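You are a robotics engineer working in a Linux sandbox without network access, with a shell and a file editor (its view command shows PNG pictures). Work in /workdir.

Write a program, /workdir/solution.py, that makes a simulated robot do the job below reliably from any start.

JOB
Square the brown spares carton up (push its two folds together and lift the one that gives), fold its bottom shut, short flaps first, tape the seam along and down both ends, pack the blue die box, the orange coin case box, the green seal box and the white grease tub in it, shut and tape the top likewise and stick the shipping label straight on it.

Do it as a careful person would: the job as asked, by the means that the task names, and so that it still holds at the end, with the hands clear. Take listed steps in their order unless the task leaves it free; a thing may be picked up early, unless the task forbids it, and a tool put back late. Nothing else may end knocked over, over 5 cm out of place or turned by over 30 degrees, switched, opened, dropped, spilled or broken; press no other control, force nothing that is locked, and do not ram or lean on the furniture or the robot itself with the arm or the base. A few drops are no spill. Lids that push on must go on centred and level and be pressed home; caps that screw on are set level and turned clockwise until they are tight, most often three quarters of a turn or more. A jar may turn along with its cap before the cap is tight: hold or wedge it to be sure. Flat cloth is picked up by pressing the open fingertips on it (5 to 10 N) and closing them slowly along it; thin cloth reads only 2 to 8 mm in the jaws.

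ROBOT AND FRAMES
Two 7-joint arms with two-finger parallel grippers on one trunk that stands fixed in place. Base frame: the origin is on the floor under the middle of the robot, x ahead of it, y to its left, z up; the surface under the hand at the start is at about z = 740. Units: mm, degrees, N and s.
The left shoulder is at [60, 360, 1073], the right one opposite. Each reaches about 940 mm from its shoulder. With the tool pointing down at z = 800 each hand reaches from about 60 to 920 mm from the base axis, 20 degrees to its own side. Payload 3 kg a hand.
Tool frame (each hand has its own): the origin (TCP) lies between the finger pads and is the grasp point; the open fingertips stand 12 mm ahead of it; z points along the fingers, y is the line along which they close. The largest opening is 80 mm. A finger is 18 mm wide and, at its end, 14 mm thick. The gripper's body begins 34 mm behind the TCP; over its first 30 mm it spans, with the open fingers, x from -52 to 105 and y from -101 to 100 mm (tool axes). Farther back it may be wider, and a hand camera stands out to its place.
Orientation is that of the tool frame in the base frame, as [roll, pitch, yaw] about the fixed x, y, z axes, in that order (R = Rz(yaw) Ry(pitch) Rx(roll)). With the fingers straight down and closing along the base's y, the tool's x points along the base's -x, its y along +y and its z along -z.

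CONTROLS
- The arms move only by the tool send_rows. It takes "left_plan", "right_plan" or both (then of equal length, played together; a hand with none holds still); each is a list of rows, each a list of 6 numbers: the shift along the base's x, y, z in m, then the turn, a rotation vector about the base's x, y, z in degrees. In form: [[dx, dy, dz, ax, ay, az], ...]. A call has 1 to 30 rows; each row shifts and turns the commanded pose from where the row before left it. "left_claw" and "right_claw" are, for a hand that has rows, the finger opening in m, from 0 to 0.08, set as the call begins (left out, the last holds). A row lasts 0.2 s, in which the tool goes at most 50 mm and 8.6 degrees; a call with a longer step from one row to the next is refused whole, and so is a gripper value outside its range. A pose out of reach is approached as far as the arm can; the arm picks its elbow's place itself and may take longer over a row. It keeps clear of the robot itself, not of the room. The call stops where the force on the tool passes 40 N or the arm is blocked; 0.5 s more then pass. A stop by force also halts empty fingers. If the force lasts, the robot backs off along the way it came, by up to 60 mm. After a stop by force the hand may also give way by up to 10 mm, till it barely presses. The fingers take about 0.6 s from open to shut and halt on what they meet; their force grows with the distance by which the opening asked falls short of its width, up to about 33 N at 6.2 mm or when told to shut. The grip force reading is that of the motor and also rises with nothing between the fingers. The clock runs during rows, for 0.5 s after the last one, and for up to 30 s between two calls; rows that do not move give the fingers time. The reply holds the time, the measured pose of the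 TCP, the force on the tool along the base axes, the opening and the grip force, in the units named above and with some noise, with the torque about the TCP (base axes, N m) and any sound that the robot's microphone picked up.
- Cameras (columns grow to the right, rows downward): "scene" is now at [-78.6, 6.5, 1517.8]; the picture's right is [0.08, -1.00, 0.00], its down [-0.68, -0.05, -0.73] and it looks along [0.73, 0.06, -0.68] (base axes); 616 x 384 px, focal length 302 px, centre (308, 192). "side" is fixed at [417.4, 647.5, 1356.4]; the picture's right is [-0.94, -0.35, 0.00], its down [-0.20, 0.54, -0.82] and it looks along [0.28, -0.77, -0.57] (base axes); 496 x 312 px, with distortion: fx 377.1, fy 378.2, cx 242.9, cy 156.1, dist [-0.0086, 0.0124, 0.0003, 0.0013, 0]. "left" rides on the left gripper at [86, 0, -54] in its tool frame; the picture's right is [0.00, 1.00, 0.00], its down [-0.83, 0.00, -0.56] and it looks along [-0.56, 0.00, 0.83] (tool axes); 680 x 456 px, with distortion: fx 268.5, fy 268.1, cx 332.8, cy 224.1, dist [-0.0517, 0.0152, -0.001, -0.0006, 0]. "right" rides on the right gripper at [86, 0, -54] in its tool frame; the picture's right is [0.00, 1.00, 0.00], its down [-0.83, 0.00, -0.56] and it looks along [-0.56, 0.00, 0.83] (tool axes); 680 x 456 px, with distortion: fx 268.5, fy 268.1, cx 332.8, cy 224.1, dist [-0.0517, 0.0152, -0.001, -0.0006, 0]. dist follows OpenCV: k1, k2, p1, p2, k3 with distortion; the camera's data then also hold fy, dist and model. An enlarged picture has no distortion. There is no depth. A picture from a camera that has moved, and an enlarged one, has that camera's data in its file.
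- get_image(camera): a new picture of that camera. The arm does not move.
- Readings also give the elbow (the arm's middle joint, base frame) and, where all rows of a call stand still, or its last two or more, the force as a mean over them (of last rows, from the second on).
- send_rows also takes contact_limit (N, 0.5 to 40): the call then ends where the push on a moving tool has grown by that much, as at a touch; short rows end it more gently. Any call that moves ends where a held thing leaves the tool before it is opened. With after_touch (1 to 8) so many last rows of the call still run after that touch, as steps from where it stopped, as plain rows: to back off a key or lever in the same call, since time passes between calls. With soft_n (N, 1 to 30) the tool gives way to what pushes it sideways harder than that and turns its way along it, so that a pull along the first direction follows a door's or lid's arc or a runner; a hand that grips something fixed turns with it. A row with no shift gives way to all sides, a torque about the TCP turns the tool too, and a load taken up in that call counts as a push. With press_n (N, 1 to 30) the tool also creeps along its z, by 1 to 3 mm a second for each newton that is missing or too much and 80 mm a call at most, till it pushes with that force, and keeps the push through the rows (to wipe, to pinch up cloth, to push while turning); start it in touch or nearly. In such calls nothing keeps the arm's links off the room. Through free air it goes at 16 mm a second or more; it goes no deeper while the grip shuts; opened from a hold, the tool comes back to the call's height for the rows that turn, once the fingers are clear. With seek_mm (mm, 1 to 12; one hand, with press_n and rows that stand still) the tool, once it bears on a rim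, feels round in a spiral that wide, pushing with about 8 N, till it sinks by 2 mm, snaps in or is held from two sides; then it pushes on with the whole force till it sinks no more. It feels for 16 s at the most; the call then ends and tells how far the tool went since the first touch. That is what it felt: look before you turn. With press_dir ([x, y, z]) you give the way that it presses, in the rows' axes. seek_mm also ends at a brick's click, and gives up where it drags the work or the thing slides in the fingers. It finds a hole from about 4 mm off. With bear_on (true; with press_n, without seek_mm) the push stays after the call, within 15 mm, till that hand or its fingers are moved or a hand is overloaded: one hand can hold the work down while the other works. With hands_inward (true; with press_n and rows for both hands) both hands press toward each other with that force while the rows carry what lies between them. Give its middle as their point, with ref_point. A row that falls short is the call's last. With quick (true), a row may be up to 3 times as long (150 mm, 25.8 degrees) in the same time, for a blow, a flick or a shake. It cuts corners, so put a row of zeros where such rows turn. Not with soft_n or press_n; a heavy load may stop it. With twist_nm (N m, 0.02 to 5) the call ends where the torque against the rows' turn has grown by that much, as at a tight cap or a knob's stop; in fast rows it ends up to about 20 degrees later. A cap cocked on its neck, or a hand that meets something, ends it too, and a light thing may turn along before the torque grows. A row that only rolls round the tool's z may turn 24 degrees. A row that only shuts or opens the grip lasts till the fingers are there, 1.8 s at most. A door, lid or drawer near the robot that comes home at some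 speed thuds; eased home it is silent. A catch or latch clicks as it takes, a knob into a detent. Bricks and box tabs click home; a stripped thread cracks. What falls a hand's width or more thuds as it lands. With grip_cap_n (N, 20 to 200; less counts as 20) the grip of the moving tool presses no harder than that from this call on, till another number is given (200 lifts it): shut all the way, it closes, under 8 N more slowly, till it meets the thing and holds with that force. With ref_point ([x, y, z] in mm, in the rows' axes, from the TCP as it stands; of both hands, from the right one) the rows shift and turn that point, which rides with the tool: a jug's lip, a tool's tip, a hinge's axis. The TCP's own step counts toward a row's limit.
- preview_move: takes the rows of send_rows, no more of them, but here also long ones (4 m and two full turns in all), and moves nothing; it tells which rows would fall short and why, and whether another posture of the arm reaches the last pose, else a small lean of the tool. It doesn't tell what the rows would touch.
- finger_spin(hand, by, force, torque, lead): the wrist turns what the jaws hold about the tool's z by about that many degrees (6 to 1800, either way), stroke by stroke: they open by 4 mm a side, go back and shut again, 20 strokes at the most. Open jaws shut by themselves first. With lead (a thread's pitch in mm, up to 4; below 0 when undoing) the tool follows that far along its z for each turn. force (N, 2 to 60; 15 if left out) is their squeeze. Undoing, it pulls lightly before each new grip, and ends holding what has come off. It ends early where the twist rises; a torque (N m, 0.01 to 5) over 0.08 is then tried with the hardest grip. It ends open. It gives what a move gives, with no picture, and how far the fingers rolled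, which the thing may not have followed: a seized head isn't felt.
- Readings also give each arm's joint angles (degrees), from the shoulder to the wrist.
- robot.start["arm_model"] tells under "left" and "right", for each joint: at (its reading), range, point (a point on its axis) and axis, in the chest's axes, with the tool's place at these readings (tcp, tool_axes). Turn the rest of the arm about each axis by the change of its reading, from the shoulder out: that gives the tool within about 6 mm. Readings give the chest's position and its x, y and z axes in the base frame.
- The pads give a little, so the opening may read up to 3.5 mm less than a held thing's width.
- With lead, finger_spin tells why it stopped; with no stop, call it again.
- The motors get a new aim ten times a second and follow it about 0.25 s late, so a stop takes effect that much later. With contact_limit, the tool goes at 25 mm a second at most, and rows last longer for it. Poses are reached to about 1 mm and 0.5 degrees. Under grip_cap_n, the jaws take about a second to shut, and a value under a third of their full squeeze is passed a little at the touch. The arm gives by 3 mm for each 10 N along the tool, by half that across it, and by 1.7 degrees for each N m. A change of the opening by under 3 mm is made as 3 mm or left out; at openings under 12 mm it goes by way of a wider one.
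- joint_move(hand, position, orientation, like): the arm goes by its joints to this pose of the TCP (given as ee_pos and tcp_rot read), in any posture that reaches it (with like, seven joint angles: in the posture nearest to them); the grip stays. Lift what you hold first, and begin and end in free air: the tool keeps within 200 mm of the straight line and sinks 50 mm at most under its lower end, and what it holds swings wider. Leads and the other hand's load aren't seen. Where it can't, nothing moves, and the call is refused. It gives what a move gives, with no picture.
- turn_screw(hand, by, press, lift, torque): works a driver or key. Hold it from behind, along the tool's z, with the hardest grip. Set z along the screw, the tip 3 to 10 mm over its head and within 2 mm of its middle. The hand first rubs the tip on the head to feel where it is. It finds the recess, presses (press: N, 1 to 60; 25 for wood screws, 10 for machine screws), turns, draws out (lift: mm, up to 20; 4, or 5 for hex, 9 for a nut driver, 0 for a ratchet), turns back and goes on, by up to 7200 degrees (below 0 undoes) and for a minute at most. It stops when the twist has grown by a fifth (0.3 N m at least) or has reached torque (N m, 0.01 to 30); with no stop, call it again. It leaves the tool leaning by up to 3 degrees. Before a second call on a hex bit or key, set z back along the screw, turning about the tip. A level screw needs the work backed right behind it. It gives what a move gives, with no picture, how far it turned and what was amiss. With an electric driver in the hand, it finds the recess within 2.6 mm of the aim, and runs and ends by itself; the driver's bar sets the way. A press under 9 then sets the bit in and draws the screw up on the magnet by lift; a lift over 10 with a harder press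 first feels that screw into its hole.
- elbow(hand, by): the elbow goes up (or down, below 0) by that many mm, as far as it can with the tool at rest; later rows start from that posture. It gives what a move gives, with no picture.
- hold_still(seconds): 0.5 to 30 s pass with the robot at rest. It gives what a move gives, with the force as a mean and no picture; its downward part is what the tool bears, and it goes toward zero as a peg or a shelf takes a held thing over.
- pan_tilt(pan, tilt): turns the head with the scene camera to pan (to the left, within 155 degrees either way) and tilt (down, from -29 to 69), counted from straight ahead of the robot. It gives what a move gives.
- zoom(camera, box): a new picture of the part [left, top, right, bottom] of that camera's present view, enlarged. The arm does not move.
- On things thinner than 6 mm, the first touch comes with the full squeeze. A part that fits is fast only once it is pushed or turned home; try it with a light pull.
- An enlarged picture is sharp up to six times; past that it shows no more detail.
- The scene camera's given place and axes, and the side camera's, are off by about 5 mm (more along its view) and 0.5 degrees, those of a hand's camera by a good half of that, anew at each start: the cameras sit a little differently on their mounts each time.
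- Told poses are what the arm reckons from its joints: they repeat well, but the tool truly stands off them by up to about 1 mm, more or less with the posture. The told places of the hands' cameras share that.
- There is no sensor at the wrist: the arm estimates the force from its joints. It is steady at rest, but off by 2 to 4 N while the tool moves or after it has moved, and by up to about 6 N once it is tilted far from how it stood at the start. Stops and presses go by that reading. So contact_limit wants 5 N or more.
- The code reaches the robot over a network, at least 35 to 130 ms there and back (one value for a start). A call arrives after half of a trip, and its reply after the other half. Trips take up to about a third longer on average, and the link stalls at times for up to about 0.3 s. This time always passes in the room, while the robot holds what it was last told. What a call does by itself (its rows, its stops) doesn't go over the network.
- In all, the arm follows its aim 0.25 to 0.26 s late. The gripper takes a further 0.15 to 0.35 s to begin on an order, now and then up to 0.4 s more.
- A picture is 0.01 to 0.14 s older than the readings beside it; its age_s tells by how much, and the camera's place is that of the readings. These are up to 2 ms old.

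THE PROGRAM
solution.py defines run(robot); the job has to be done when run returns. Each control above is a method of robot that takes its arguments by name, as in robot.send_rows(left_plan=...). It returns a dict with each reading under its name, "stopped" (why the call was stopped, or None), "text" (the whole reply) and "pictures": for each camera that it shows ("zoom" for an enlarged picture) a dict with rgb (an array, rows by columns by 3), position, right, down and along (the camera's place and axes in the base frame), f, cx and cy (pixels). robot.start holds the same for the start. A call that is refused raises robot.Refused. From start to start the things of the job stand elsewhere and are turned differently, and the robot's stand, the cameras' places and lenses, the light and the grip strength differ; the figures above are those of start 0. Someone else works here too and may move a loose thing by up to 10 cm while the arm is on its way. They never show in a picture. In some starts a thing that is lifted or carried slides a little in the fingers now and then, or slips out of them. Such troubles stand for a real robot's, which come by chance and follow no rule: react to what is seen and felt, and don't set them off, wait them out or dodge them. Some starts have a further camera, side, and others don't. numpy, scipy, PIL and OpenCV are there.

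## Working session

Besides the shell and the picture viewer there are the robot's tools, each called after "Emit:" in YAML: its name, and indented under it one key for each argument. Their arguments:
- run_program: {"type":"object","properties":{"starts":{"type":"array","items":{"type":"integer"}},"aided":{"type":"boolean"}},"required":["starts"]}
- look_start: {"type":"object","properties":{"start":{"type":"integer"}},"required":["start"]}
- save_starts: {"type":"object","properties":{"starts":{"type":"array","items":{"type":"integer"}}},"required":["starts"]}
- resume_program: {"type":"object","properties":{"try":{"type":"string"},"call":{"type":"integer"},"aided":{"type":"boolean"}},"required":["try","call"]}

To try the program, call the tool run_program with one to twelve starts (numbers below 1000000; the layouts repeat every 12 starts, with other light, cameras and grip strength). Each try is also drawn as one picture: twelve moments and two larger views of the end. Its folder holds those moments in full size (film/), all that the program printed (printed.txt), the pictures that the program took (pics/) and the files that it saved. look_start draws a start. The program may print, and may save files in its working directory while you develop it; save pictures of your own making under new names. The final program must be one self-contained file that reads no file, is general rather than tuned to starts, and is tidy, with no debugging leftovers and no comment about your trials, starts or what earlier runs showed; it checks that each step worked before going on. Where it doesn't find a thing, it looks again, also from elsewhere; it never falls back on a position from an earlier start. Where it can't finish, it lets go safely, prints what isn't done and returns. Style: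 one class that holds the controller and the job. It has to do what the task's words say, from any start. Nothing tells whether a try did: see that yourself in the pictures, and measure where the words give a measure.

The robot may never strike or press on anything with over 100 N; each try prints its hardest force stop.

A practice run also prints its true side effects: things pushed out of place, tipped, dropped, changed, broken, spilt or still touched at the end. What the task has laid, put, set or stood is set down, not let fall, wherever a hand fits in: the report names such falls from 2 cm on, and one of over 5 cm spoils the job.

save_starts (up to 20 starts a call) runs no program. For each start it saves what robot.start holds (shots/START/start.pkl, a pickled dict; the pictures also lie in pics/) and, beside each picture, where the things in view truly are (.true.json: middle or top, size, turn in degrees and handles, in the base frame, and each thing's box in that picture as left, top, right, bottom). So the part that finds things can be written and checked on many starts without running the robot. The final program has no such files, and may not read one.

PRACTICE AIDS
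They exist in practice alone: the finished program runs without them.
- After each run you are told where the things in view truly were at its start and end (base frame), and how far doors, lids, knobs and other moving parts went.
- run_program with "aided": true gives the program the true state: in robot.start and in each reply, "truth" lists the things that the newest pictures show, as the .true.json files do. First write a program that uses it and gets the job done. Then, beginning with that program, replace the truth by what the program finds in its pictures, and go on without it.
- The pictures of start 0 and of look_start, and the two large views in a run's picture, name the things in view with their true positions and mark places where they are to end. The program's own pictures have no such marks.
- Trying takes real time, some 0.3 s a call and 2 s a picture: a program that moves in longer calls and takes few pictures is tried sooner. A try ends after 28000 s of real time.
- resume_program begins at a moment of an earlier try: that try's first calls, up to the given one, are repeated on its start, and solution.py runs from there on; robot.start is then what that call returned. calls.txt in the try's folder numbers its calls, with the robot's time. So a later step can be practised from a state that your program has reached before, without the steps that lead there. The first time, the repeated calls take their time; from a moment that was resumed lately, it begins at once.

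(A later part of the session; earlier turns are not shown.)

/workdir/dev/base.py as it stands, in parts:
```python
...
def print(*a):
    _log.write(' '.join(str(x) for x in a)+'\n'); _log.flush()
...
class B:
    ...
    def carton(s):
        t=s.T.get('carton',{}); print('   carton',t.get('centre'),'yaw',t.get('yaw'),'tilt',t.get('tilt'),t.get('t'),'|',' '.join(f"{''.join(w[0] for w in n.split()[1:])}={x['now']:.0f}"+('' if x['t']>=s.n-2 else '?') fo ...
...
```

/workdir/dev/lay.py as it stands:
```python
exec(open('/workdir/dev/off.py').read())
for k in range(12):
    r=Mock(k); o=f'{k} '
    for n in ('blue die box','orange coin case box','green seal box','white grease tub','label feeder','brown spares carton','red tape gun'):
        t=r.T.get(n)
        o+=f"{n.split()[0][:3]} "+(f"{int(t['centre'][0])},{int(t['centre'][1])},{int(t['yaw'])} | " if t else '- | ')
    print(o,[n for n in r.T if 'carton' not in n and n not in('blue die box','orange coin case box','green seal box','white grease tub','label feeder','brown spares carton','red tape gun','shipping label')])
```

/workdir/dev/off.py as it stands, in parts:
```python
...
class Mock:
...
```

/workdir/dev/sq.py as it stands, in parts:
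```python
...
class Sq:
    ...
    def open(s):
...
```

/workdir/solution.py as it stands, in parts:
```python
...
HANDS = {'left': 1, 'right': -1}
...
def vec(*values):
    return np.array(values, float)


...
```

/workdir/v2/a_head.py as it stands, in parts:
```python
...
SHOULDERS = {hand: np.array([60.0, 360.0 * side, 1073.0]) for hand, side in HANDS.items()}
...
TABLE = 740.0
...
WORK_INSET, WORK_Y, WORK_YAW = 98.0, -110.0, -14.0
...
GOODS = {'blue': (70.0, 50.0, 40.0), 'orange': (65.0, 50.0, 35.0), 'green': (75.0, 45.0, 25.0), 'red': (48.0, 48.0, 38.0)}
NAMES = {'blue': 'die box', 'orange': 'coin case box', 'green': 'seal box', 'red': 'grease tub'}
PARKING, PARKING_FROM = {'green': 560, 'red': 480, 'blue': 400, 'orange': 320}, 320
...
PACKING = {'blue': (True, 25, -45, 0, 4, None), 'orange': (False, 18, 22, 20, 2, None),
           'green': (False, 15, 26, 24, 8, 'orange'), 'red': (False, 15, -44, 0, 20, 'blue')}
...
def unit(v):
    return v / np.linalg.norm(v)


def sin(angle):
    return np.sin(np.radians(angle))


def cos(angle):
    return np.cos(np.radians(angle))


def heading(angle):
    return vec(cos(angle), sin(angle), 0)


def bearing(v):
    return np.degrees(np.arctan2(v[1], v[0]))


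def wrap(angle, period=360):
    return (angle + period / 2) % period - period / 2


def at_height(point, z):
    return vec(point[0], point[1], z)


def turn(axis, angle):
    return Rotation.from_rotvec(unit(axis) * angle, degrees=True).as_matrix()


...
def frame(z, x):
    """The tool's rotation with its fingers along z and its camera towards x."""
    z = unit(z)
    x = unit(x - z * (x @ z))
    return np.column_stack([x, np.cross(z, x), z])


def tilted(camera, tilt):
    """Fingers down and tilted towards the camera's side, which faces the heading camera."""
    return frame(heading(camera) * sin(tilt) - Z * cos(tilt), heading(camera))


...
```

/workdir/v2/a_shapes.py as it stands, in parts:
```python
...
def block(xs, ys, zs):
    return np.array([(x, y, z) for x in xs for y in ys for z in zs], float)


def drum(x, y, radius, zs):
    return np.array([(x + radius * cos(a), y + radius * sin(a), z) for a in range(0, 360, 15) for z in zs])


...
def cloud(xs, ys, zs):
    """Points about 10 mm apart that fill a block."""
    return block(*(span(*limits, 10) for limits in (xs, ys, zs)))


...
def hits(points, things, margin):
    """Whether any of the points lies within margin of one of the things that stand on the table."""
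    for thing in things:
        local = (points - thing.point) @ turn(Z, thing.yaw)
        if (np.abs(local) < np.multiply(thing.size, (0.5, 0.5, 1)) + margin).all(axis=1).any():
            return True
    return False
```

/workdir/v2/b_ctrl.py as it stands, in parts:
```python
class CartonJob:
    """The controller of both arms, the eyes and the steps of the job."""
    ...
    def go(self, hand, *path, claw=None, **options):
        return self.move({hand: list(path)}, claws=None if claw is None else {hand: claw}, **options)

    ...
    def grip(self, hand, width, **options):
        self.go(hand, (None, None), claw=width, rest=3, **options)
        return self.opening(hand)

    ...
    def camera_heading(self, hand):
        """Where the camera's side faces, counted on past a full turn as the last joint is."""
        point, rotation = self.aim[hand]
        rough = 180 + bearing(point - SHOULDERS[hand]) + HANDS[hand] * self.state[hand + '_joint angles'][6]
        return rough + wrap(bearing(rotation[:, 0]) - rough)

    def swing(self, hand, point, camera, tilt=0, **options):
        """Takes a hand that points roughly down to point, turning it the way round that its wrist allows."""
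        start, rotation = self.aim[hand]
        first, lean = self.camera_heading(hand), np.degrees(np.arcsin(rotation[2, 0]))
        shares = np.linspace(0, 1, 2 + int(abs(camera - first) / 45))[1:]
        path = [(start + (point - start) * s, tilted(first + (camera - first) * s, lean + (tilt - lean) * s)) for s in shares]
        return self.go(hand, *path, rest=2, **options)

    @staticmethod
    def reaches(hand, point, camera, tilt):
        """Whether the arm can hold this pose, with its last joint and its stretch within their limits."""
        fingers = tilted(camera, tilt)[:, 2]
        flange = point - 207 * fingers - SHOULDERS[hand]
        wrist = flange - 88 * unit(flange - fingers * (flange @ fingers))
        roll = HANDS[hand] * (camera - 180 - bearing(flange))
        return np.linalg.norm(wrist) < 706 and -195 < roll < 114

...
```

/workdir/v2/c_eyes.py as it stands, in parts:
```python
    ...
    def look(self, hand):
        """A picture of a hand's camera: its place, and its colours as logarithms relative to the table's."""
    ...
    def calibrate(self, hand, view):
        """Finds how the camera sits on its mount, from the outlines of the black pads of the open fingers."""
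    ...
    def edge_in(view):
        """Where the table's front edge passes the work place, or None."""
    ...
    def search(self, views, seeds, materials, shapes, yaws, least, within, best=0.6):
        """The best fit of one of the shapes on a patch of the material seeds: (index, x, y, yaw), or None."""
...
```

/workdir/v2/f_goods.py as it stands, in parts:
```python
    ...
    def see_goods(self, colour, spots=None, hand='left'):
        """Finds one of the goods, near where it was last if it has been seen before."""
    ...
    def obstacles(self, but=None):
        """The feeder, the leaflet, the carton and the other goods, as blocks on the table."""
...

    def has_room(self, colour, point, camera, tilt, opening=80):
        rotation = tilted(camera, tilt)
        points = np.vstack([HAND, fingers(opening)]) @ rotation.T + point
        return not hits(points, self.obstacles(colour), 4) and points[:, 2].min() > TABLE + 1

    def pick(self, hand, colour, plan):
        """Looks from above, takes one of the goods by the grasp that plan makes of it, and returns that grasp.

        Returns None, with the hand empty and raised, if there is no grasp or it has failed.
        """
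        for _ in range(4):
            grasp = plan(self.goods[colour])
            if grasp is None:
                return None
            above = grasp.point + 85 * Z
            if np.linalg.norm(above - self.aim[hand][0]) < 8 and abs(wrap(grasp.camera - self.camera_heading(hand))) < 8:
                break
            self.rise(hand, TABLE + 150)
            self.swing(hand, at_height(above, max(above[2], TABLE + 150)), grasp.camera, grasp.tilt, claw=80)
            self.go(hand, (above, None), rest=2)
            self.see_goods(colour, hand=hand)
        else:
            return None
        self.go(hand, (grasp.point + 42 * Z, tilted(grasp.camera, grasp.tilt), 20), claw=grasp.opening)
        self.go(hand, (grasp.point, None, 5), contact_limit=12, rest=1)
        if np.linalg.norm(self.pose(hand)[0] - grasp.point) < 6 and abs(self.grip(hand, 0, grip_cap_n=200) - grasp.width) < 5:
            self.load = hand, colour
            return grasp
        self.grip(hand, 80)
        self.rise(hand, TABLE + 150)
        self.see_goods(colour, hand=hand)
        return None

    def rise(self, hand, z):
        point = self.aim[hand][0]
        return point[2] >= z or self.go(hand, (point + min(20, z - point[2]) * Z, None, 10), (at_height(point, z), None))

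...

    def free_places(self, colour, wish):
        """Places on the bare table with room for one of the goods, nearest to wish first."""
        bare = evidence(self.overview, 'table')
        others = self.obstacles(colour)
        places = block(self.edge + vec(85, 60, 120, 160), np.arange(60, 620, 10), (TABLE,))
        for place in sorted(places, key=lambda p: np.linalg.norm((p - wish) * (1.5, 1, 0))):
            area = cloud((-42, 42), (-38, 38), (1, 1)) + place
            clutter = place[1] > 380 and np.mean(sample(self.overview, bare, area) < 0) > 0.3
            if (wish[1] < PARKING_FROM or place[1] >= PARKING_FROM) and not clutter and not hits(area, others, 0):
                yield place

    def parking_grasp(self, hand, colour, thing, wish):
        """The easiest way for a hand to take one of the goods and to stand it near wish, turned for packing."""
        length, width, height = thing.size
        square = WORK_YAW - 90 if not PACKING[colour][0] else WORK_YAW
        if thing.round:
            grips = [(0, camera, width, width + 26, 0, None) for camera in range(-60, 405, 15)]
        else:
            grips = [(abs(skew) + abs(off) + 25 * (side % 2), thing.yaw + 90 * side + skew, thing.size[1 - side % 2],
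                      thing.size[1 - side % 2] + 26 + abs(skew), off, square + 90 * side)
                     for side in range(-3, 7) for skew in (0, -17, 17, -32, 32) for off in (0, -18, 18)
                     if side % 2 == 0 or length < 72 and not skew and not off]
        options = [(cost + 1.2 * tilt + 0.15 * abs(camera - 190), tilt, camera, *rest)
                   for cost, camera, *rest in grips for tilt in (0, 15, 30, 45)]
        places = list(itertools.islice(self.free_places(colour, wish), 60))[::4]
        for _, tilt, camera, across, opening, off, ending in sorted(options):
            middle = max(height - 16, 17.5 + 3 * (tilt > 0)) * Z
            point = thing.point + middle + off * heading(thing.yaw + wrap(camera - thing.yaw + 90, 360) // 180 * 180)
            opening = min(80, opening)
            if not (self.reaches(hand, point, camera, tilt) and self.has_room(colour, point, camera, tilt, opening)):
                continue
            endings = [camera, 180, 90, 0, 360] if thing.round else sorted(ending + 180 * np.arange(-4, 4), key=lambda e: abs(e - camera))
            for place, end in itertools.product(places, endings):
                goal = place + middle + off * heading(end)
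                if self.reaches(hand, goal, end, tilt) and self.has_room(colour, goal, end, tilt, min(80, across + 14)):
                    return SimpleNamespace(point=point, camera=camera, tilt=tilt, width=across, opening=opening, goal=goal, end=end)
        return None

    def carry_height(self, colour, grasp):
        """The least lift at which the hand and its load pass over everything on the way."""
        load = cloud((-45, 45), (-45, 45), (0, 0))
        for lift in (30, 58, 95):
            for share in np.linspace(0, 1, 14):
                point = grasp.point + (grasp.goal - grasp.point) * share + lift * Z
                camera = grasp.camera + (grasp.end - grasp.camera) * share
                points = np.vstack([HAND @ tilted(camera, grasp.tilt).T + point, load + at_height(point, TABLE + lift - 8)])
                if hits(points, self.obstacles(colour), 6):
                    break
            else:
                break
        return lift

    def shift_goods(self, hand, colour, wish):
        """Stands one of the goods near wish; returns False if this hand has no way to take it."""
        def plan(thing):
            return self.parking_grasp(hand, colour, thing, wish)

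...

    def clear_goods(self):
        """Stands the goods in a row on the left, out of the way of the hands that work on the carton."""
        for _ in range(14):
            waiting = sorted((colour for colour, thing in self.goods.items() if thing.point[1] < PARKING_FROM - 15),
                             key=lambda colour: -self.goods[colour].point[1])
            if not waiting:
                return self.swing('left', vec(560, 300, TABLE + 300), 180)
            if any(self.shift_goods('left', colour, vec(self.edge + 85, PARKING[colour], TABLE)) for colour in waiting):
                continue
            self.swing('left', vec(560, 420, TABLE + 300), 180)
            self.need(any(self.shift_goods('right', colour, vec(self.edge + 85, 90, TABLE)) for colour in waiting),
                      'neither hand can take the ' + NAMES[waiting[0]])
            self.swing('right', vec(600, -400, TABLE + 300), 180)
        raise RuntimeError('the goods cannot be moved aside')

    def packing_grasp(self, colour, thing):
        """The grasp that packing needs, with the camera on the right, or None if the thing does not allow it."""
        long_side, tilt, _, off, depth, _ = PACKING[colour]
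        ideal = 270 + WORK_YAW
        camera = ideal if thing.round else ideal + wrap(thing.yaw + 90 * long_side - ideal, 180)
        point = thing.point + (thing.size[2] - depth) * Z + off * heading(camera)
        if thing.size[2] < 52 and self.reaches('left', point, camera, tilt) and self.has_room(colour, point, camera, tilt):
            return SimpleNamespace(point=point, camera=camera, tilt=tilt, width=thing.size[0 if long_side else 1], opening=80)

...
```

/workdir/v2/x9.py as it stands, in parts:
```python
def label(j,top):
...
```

```bash
cd /workdir; cat > dev/t4.py <<'E'
exec(open('/workdir/dev/off.py').read())
N={'blue':'blue die box','orange':'orange coin case box','green':'green seal box','red':'white grease tub'}
def reaches(hand,point,R,camera):
    fingers=R[:,2]; flange = point - 207 * fingers - SHOULDERS[hand]
    wrist = flange - 88 * unit(flange - fingers * (flange @ fingers))
    roll = HANDS[hand] * (camera - 180 - bearing(flange))
    return np.linalg.norm(wrist) < 708 and -198 < roll < 114
for k,c in ((4,'red'),(6,'orange'),(10,'green'),(10,'red'),(8,'red')):
    r=Mock(k); j=CartonJob(r); j.calibrate('left',j.look('left')); j.calibrate('right',j.look('right')); j.edge=j.edge_in(j.look('right'))
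    t=r.T['shipping label']; w=heading(t['yaw']+90); j.label=vec(*t['centre'])-19*w,w
    f=j.search([j.look('right')],'card',['card'],[FLAT],range(-150,-29,10),20000,j.on_table,.6); j.mid=vec(f[1],f[2],740); j.yaw=f[3]; j.carton_block=75,(376,252,12)
    t=r.T[N[c]]; P=at_height(t['centre'],740); yaw=t['yaw']; L,W,H=GOODS[c]; print(k,c,P,yaw,'label',j.label[0],bearing(w)); out=[]; ob=j.obstacles()
    for hand in HANDS:
      for cam in range(-60,420,8):
        sk=0 if c=='red' else wrap(cam-yaw,180)
        if abs(sk)>35: continue
        for tilt in (-26,-13,0,15,30,45,55):
          for roll in (0,-12,12):
            for z in (H-16,H-10,H-4,H):
              for off in ((0,) if c=='red' else (0,-20,20)):
                R=tilted(cam,tilt)@turn(X,roll); p=P+z*Z+off*heading(yaw)
                if not reaches(hand,p,R,cam): continue
                pts=np.vstack([HAND,fingers(min(80,W+20+abs(sk)))])@R.T+p
                if pts[:,2].min()>741.5 and not hits(pts,ob,4): out.append((abs(tilt)+2*abs(roll)+abs(sk)+abs(off)/2+z-H+16,hand,cam,tilt,roll,z,off))
    print(len(out),*sorted(out)[:6],sep='\n   ')
E
python3 dev/t4.py
```

```text
4 red [848. -49. 740.] -10.0 label [826.  90. 815.] 0.0
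29
   (38.0, 'right', 228, -26, 0, 34.0, 0)
   (38.0, 'right', 236, -26, 0, 34.0, 0)
   (42.0, 'right', 228, -26, 0, 38.0, 0)
   (42.0, 'right', 236, -26, 0, 38.0, 0)
   (51.0, 'right', 396, 45, 0, 28.0, 0)
   (57.0, 'right', 396, 45, 0, 34.0, 0)
6 orange [756.  55. 740.] -59.0 label [826.  90. 815.] 0.0
40
   (86.0, 'left', 148, -13, -12, 31.0, -20)
   (86.0, 'right', 148, -13, -12, 31.0, -20)
   (90.0, 'left', 148, -13, -12, 35.0, -20)
   (90.0, 'right', 148, -13, -12, 35.0, -20)
   (94.0, 'left', 156, -13, -12, 31.0, -20)
   (94.0, 'right', 156, -13, -12, 31.0, -20)
10 green [884. 160. 740.] -2.0 label [836.2  37.6 815. ] -8.0
0
10 red [891. -87. 740.] 101.0 label [836.2  37.6 815. ] -8.0
1
   (95.0, 'right', 388, 55, 12, 38.0, 0)
8 red [877. -55. 740.] -67.0 label [819. 150. 815.] 3.0000000000000004
114
   (45.0, 'right', 356, 45, 0, 22.0, 0)
   (45.0, 'right', 364, 45, 0, 22.0, 0)
   (45.0, 'right', 372, 45, 0, 22.0, 0)
   (45.0, 'right', 380, 45, 0, 22.0, 0)
   (45.0, 'right', 388, 45, 0, 22.0, 0)
   (51.0, 'right', 348, 45, 0, 28.0, 0)
```

```bash
cd /workdir; python3 - <<'E'
import re
s=open('v2/a_head.py').read()
s=s.replace('''def tilted(camera, tilt):
    """Fingers down and tilted towards the camera's side, which faces the heading camera."""
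    return frame(heading(camera) * sin(tilt) - Z * cos(tilt), heading(camera))''','''def tilted(camera, tilt, roll=0):
    """Fingers down, tilted towards the camera's side, which faces the heading camera, and rolled sideways."""
    return frame(heading(camera) * sin(tilt) - Z * cos(tilt), heading(camera)) @ turn(X, roll)''')
open('v2/a_head.py','w').write(s)

s=open('v2/b_ctrl.py').read()
s=s.replace('''    def reaches(hand, point, camera, tilt):
        """Whether the arm can hold this pose, with its last joint and its stretch within their limits."""
        fingers = tilted(camera, tilt)[:, 2]
        flange = point - 207 * fingers - SHOULDERS[hand]
        wrist = flange - 88 * unit(flange - fingers * (flange @ fingers))
        roll = HANDS[hand] * (camera - 180 - bearing(flange))
        return np.linalg.norm(wrist) < 706 and -195 < roll < 114''','''    def reaches(hand, point, camera, tilt, roll=0):
        """Whether the arm can hold this pose, with its last joint and its stretch within their limits."""
        axis = tilted(camera, tilt, roll)[:, 2]
        flange = point - 207 * axis - SHOULDERS[hand]
        wrist = flange - 88 * unit(flange - axis * (flange @ axis))
        last_joint = HANDS[hand] * (camera - 180 - bearing(flange))
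        return np.linalg.norm(wrist) < 708 and -195 < last_joint < 114''')
open('v2/b_ctrl.py','w').write(s)

s=open('v2/f_goods.py').read()
a=s.index("        length, width, height = thing.size\n        square"); b=s.index("    def carry_height")
s=s[:a]+'''        length, width, height = thing.size
        square = WORK_YAW - 90 if not PACKING[colour][0] else WORK_YAW
        if thing.round:
            grips = [(0, camera, width, 0) for camera in range(-60, 405, 15)]
        else:
            grips = [(abs(skew) + 25 * (side % 2), thing.yaw + 90 * side + skew, thing.size[1 - side % 2], square + 90 * side)
                     for side in range(-3, 7) for skew in (0, -18, 18) if side % 2 == 0 or length < 72 and not skew]
        options = [(cost + 1.2 * tilt + 0.15 * abs(camera - 190), camera, tilt, across, ending)
                   for cost, camera, across, ending in grips for tilt in (0, 15, 30, 45)]
        places = None
        for _, camera, tilt, across, ending in sorted(options):
            point = thing.point + max(height - 16, 17.5 + 3 * (tilt > 0)) * Z
            opening = min(80, across + 28)
            if not (self.reaches(hand, point, camera, tilt) and self.has_room(colour, point, camera, tilt, opening)):
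                continue
            places = places or list(itertools.islice(self.free_places(colour, wish), 60))[::4]
            endings = [camera, 180, 90, 0, 360] if thing.round else sorted(ending + 180 * np.arange(-4, 4), key=lambda e: abs(e - camera))
            for place, end in itertools.product(places, endings):
                goal = at_height(place, point[2])
                if self.reaches(hand, goal, end, tilt) and self.has_room(colour, goal, end, tilt, min(80, across + 14)):
                    return SimpleNamespace(point=point, camera=camera, tilt=tilt, width=across, opening=opening, goal=goal, end=end)
        return None

    def sliding_touch(self, hand, colour, thing):
        """A way to slide one of the goods under the shut fingertips to where it can be gripped."""
        length, width, height = thing.size
        others = self.obstacles(colour)
        outline = drum(0, 0, 24, (1,)) if thing.round else cloud((-length / 2, length / 2), (-width / 2, width / 2), (1, 1))
        outline = outline @ turn(Z, thing.yaw).T + thing.point
        postures = sorted(itertools.product(range(-45, 405, 15), (0, 15, -15, 30, -28, 45), (0, -15, 15, -28, 28)),
                          key=lambda p: 0.15 * abs(p[0] - 190) + abs(p[1]) + abs(p[2]))
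        for distance, direction in itertools.product((70, 100, 45), (180, 155, 205, 130, 230, 105, 255, 270, 90)):
            offset = distance * heading(direction)
            moved = SimpleNamespace(**{**vars(thing), 'point': thing.point + offset})
            if (moved.point[0] < self.edge + 50 or any(hits(outline + offset * share, others, 3) for share in (0.4, 0.7, 1))
                    or not any(self.parking_grasp(other, colour, moved, self.wish(other, colour)) for other in HANDS)):
                continue
            for camera, tilt, roll in postures:
                tips = block((-9, 9), (-14, 14), (12,)) @ tilted(camera, tilt, roll).T
                lowest = tips[tips[:, 2] < tips[:, 2].min() + 0.1].mean(axis=0)
                point = thing.point + (height - 3) * Z - 5 * heading(direction) - lowest
                if all(self.reaches(hand, p, camera, tilt, roll) and self.has_room(colour, p, camera, tilt, 0, roll)
                       for p in (point, point + offset / 2, point + offset)):
                    return SimpleNamespace(point=point, camera=camera, tilt=tilt, roll=roll, offset=offset)
        return None

    def slide_goods(self, hand, colour):
        """Draws one of the goods out of a tight spot; returns False if this hand has no way to."""
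        if self.sliding_touch(hand, colour, self.goods[colour]) is None:
            return False
        touch = self.hover(hand, colour, lambda thing: self.sliding_touch(hand, colour, thing))
        if touch:
            self.go(hand, (touch.point + 40 * Z, tilted(touch.camera, touch.tilt, touch.roll), 20), (touch.point + 10 * Z, None, 10), claw=0)
            if self.go(hand, (touch.point, None, 2), (touch.point + touch.offset, None, 6), rest=1):
                self.goods[colour].point = self.goods[colour].point + touch.offset
            self.rise(hand, TABLE + 150)
            self.grip(hand, 80)
            self.see_goods(colour, hand=hand)
        return True

'''+s[b:]
s=s.replace('''    def has_room(self, colour, point, camera, tilt, opening=80):
        rotation = tilted(camera, tilt)
        points = np.vstack([HAND, fingers(opening)]) @ rotation.T + point''','''    def has_room(self, colour, point, camera, tilt, opening=80, roll=0):
        points = np.vstack([HAND, fingers(opening)]) @ tilted(camera, tilt, roll).T + point''')
a=s.index("    def pick("); b=s.index("        self.go(hand, (grasp.point + 42 * Z")
s=s[:a]+'''    def hover(self, hand, colour, plan):
        """Goes above the pose that plan makes of one of the goods, till a new look leaves that pose unchanged."""
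        for attempt in range(4):
            pose = plan(self.goods[colour])
            if pose is None:
                return None
            above = pose.point + 85 * Z
            if attempt and np.linalg.norm(above - self.aim[hand][0]) < 25 and abs(pose.camera - self.camera_heading(hand)) < 25:
                self.go(hand, (above, tilted(pose.camera, pose.tilt)))
                return pose
            self.rise(hand, TABLE + 150)
            self.swing(hand, at_height(above, max(above[2], TABLE + 150)), pose.camera, pose.tilt, claw=80)
            self.go(hand, (above, None), rest=2)
            self.see_goods(colour, hand=hand)
        return None

    def pick(self, hand, colour, plan):
        """Takes one of the goods by the grasp that plan makes of it, and returns that grasp.

        Returns None, with the hand empty and raised, if there is no grasp or it has failed.
        """
        grasp = self.hover(hand, colour, plan)
        if grasp is None:
            return None
'''+s[b:]
s=s.replace("self.go(hand, (grasp.point + 42 * Z, tilted(grasp.camera, grasp.tilt), 20), claw=grasp.opening)","self.go(hand, (grasp.point + 42 * Z, None, 20), claw=grasp.opening)")
s=s.replace('''            self.load = hand, colour
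            return grasp''','''            self.load, self.dropped = (hand, colour), False
            return grasp''')
s=s.replace('''    def free_places(''','''    def wish(self, hand, colour):
        """Where the left hand parks one of the goods, and where the right hand passes it on."""
        return vec(self.edge + 85, PARKING[colour] if hand == 'left' else 90, TABLE)

    def free_places(''')
a=s.index("    def clear_goods("); b=s.index("    def packing_grasp")
s=s[:a]+'''    def clear_goods(self):
        """Stands the goods in a row on the left, out of the way of the hands that work on the carton."""
        def carry(hand, colour):
            return self.shift_goods(hand, colour, self.wish(hand, colour))

        for _ in range(18):
            waiting = sorted((colour for colour, thing in self.goods.items() if thing.point[1] < PARKING_FROM - 15),
                             key=lambda colour: -self.goods[colour].point[1])
            if not waiting:
                return
            for means, hand in itertools.product((carry, self.slide_goods), HANDS):
                if any(means(hand, colour) for colour in waiting if hand == 'left' or self.goods[colour].point[1] < 60):
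                    break
            else:
                raise RuntimeError('neither hand can take the ' + NAMES[waiting[0]])
        raise RuntimeError('the goods cannot be moved aside')

'''+s[b:]
s=s.replace('''            self.rise(hand, TABLE + 150)
            self.swing(hand, at_height(above''','''            self.make_way(hand)
            self.rise(hand, TABLE + 150)
            self.swing(hand, at_height(above''')
s=s.replace('''    def hover(''','''    def make_way(self, hand):
        """Draws the other hand aside, unless it is there already."""
        other, = set(HANDS) - {hand}
        if HANDS[other] * self.aim[other][0][1] < 380:
            self.rise(other, TABLE + 200)
            self.swing(other, vec(600, 460 * HANDS[other], TABLE + 300), 180)

    def hover(''')
open('v2/f_goods.py','w').write(s)
E
cat > dev/t3.py <<'E'
exec(open('/workdir/dev/off.py').read())
N={'blue':'blue die box','orange':'orange coin case box','green':'green seal box','red':'white grease tub'}
for k in range(12):
    r=Mock(k); j=CartonJob(r); j.calibrate('left',j.look('left')); j.calibrate('right',j.look('right')); j.edge=j.edge_in(j.look('right')); j.overview=j.look('left'); t0=time.time()
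    t=r.T['shipping label']; w=heading(t['yaw']+90); j.label=vec(*t['centre'])-19*w,w
    f=j.search([j.look('right')],'card',['card'],[FLAT],range(-150,-29,10),20000,j.on_table,.6); j.mid=vec(f[1],f[2],740); j.yaw=f[3]; j.carton_block=75,(376,252,12)
    for c in GOODS:
        t=r.T.get(N[c])
        if t: j.goods[c]=SimpleNamespace(point=at_height(t['centre'],740),yaw=wrap(t['yaw'],180),size=GOODS[c],flat=True,round=c=='red')
    o=f"{k} edge {j.edge} "
    for _ in range(12):
        W=sorted((c for c,t in j.goods.items() if t.point[1]<305),key=lambda c:-j.goods[c].point[1]); g=None
        for m,h in itertools.product((0,1),HANDS):
            for c in W:
                if h=='right' and j.goods[c].point[1]>60: continue
                g=j.sliding_touch(h,c,j.goods[c]) if m else j.parking_grasp(h,c,j.goods[c],j.wish(h,c))
                if g: break
            if g: break
        if not g: break
        T=j.goods[c]
        if m: o+=f"| SLIDE {h[0]}:{c[0]} c{g.camera} t{g.tilt} r{g.roll} {g.offset[:2].astype(int)}"; T.point=T.point+g.offset; continue
        o+=f"| {h[0]}:{c[0]} {g.point[:2].astype(int)} c{g.camera:.0f} t{g.tilt} w{g.width:.0f}>{g.goal[:2].astype(int)} c{g.end:.0f} h{j.carry_height(c,g)} "
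        T.point=at_height(g.goal,740); T.yaw=WORK_YAW-90*(not PACKING[c][0])
    j.carton_block=None; P=[]
    for c in PACKING:
        if c in j.goods: P.append(j.packing_grasp(c,j.goods[c]) is not None); del j.goods[c]
    if k in(4,6,8,10) or W or not all(P): print(o,'LEFT' if W else '',W,P,'%.1fs'%(time.time()-t0))
E
python3 dev/t3.py
```

```text
4 edge 535.0 | l:o [739 206] c153 t0 w50>[620 320] c76 h30 | l:g [602 131] c256 t0 w45>[620 560] c256 h58 | l:b [602 -34] c94 t0 w50>[595 400] c166 h58 | SLIDE r:r c225 t-28 r0 [-70   0]| r:r [778 -48] c255 t0 w48>[620  90] c255 h95 | l:r [620  90] c195 t0 w48>[620 480] c90 h58   [] [True, True, True, True] 2.7s
6 edge 542.0 | l:g [618 190] c196 t0 w45>[627 560] c256 h30 | l:b [631  43] c98 t0 w50>[627 400] c166 h30 | r:r [783 -30] c90 t30 w48>[627  90] c360 h95 | l:r [627  90] c195 t0 w48>[627 480] c90 h58 | SLIDE l:o c195 t-15 r0 [-70   0]| l:o [686  55] c139 t0 w50>[627 320] c76 h58   [] [True, True, True, True] 0.8s
8 edge 546.0 | l:o [696 220] c128 t0 w50>[631 320] c76 h30 | l:g [714  88] c169 t0 w45>[631 560] c256 h58 | l:b [684 -40] c199 t0 w50>[606 400] c166 h58 | r:r [877 -55] c360 t45 w48>[631  90] c360 h58 | l:r [631  90] c195 t0 w48>[631 480] c90 h58   [] [True, True, True, True] 1.2s
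10 edge 546.0 | l:o [689 180] c169 t0 w50>[631 320] c256 h30 | l:b [727  30] c180 t0 w70>[631 400] c256 h58 | SLIDE l:g c90 t0 r-28 [-70   0]| l:g [814 160] c-20 t30 w45>[631 560] c76 h58 | SLIDE r:r c330 t30 r28 [-70   0]| r:r [821 -86] c90 t30 w48>[631  90] c360 h95 | l:r [631  90] c195 t0 w48>[631 480] c90 h58   [] [True, True, True, True] 4.2s
```

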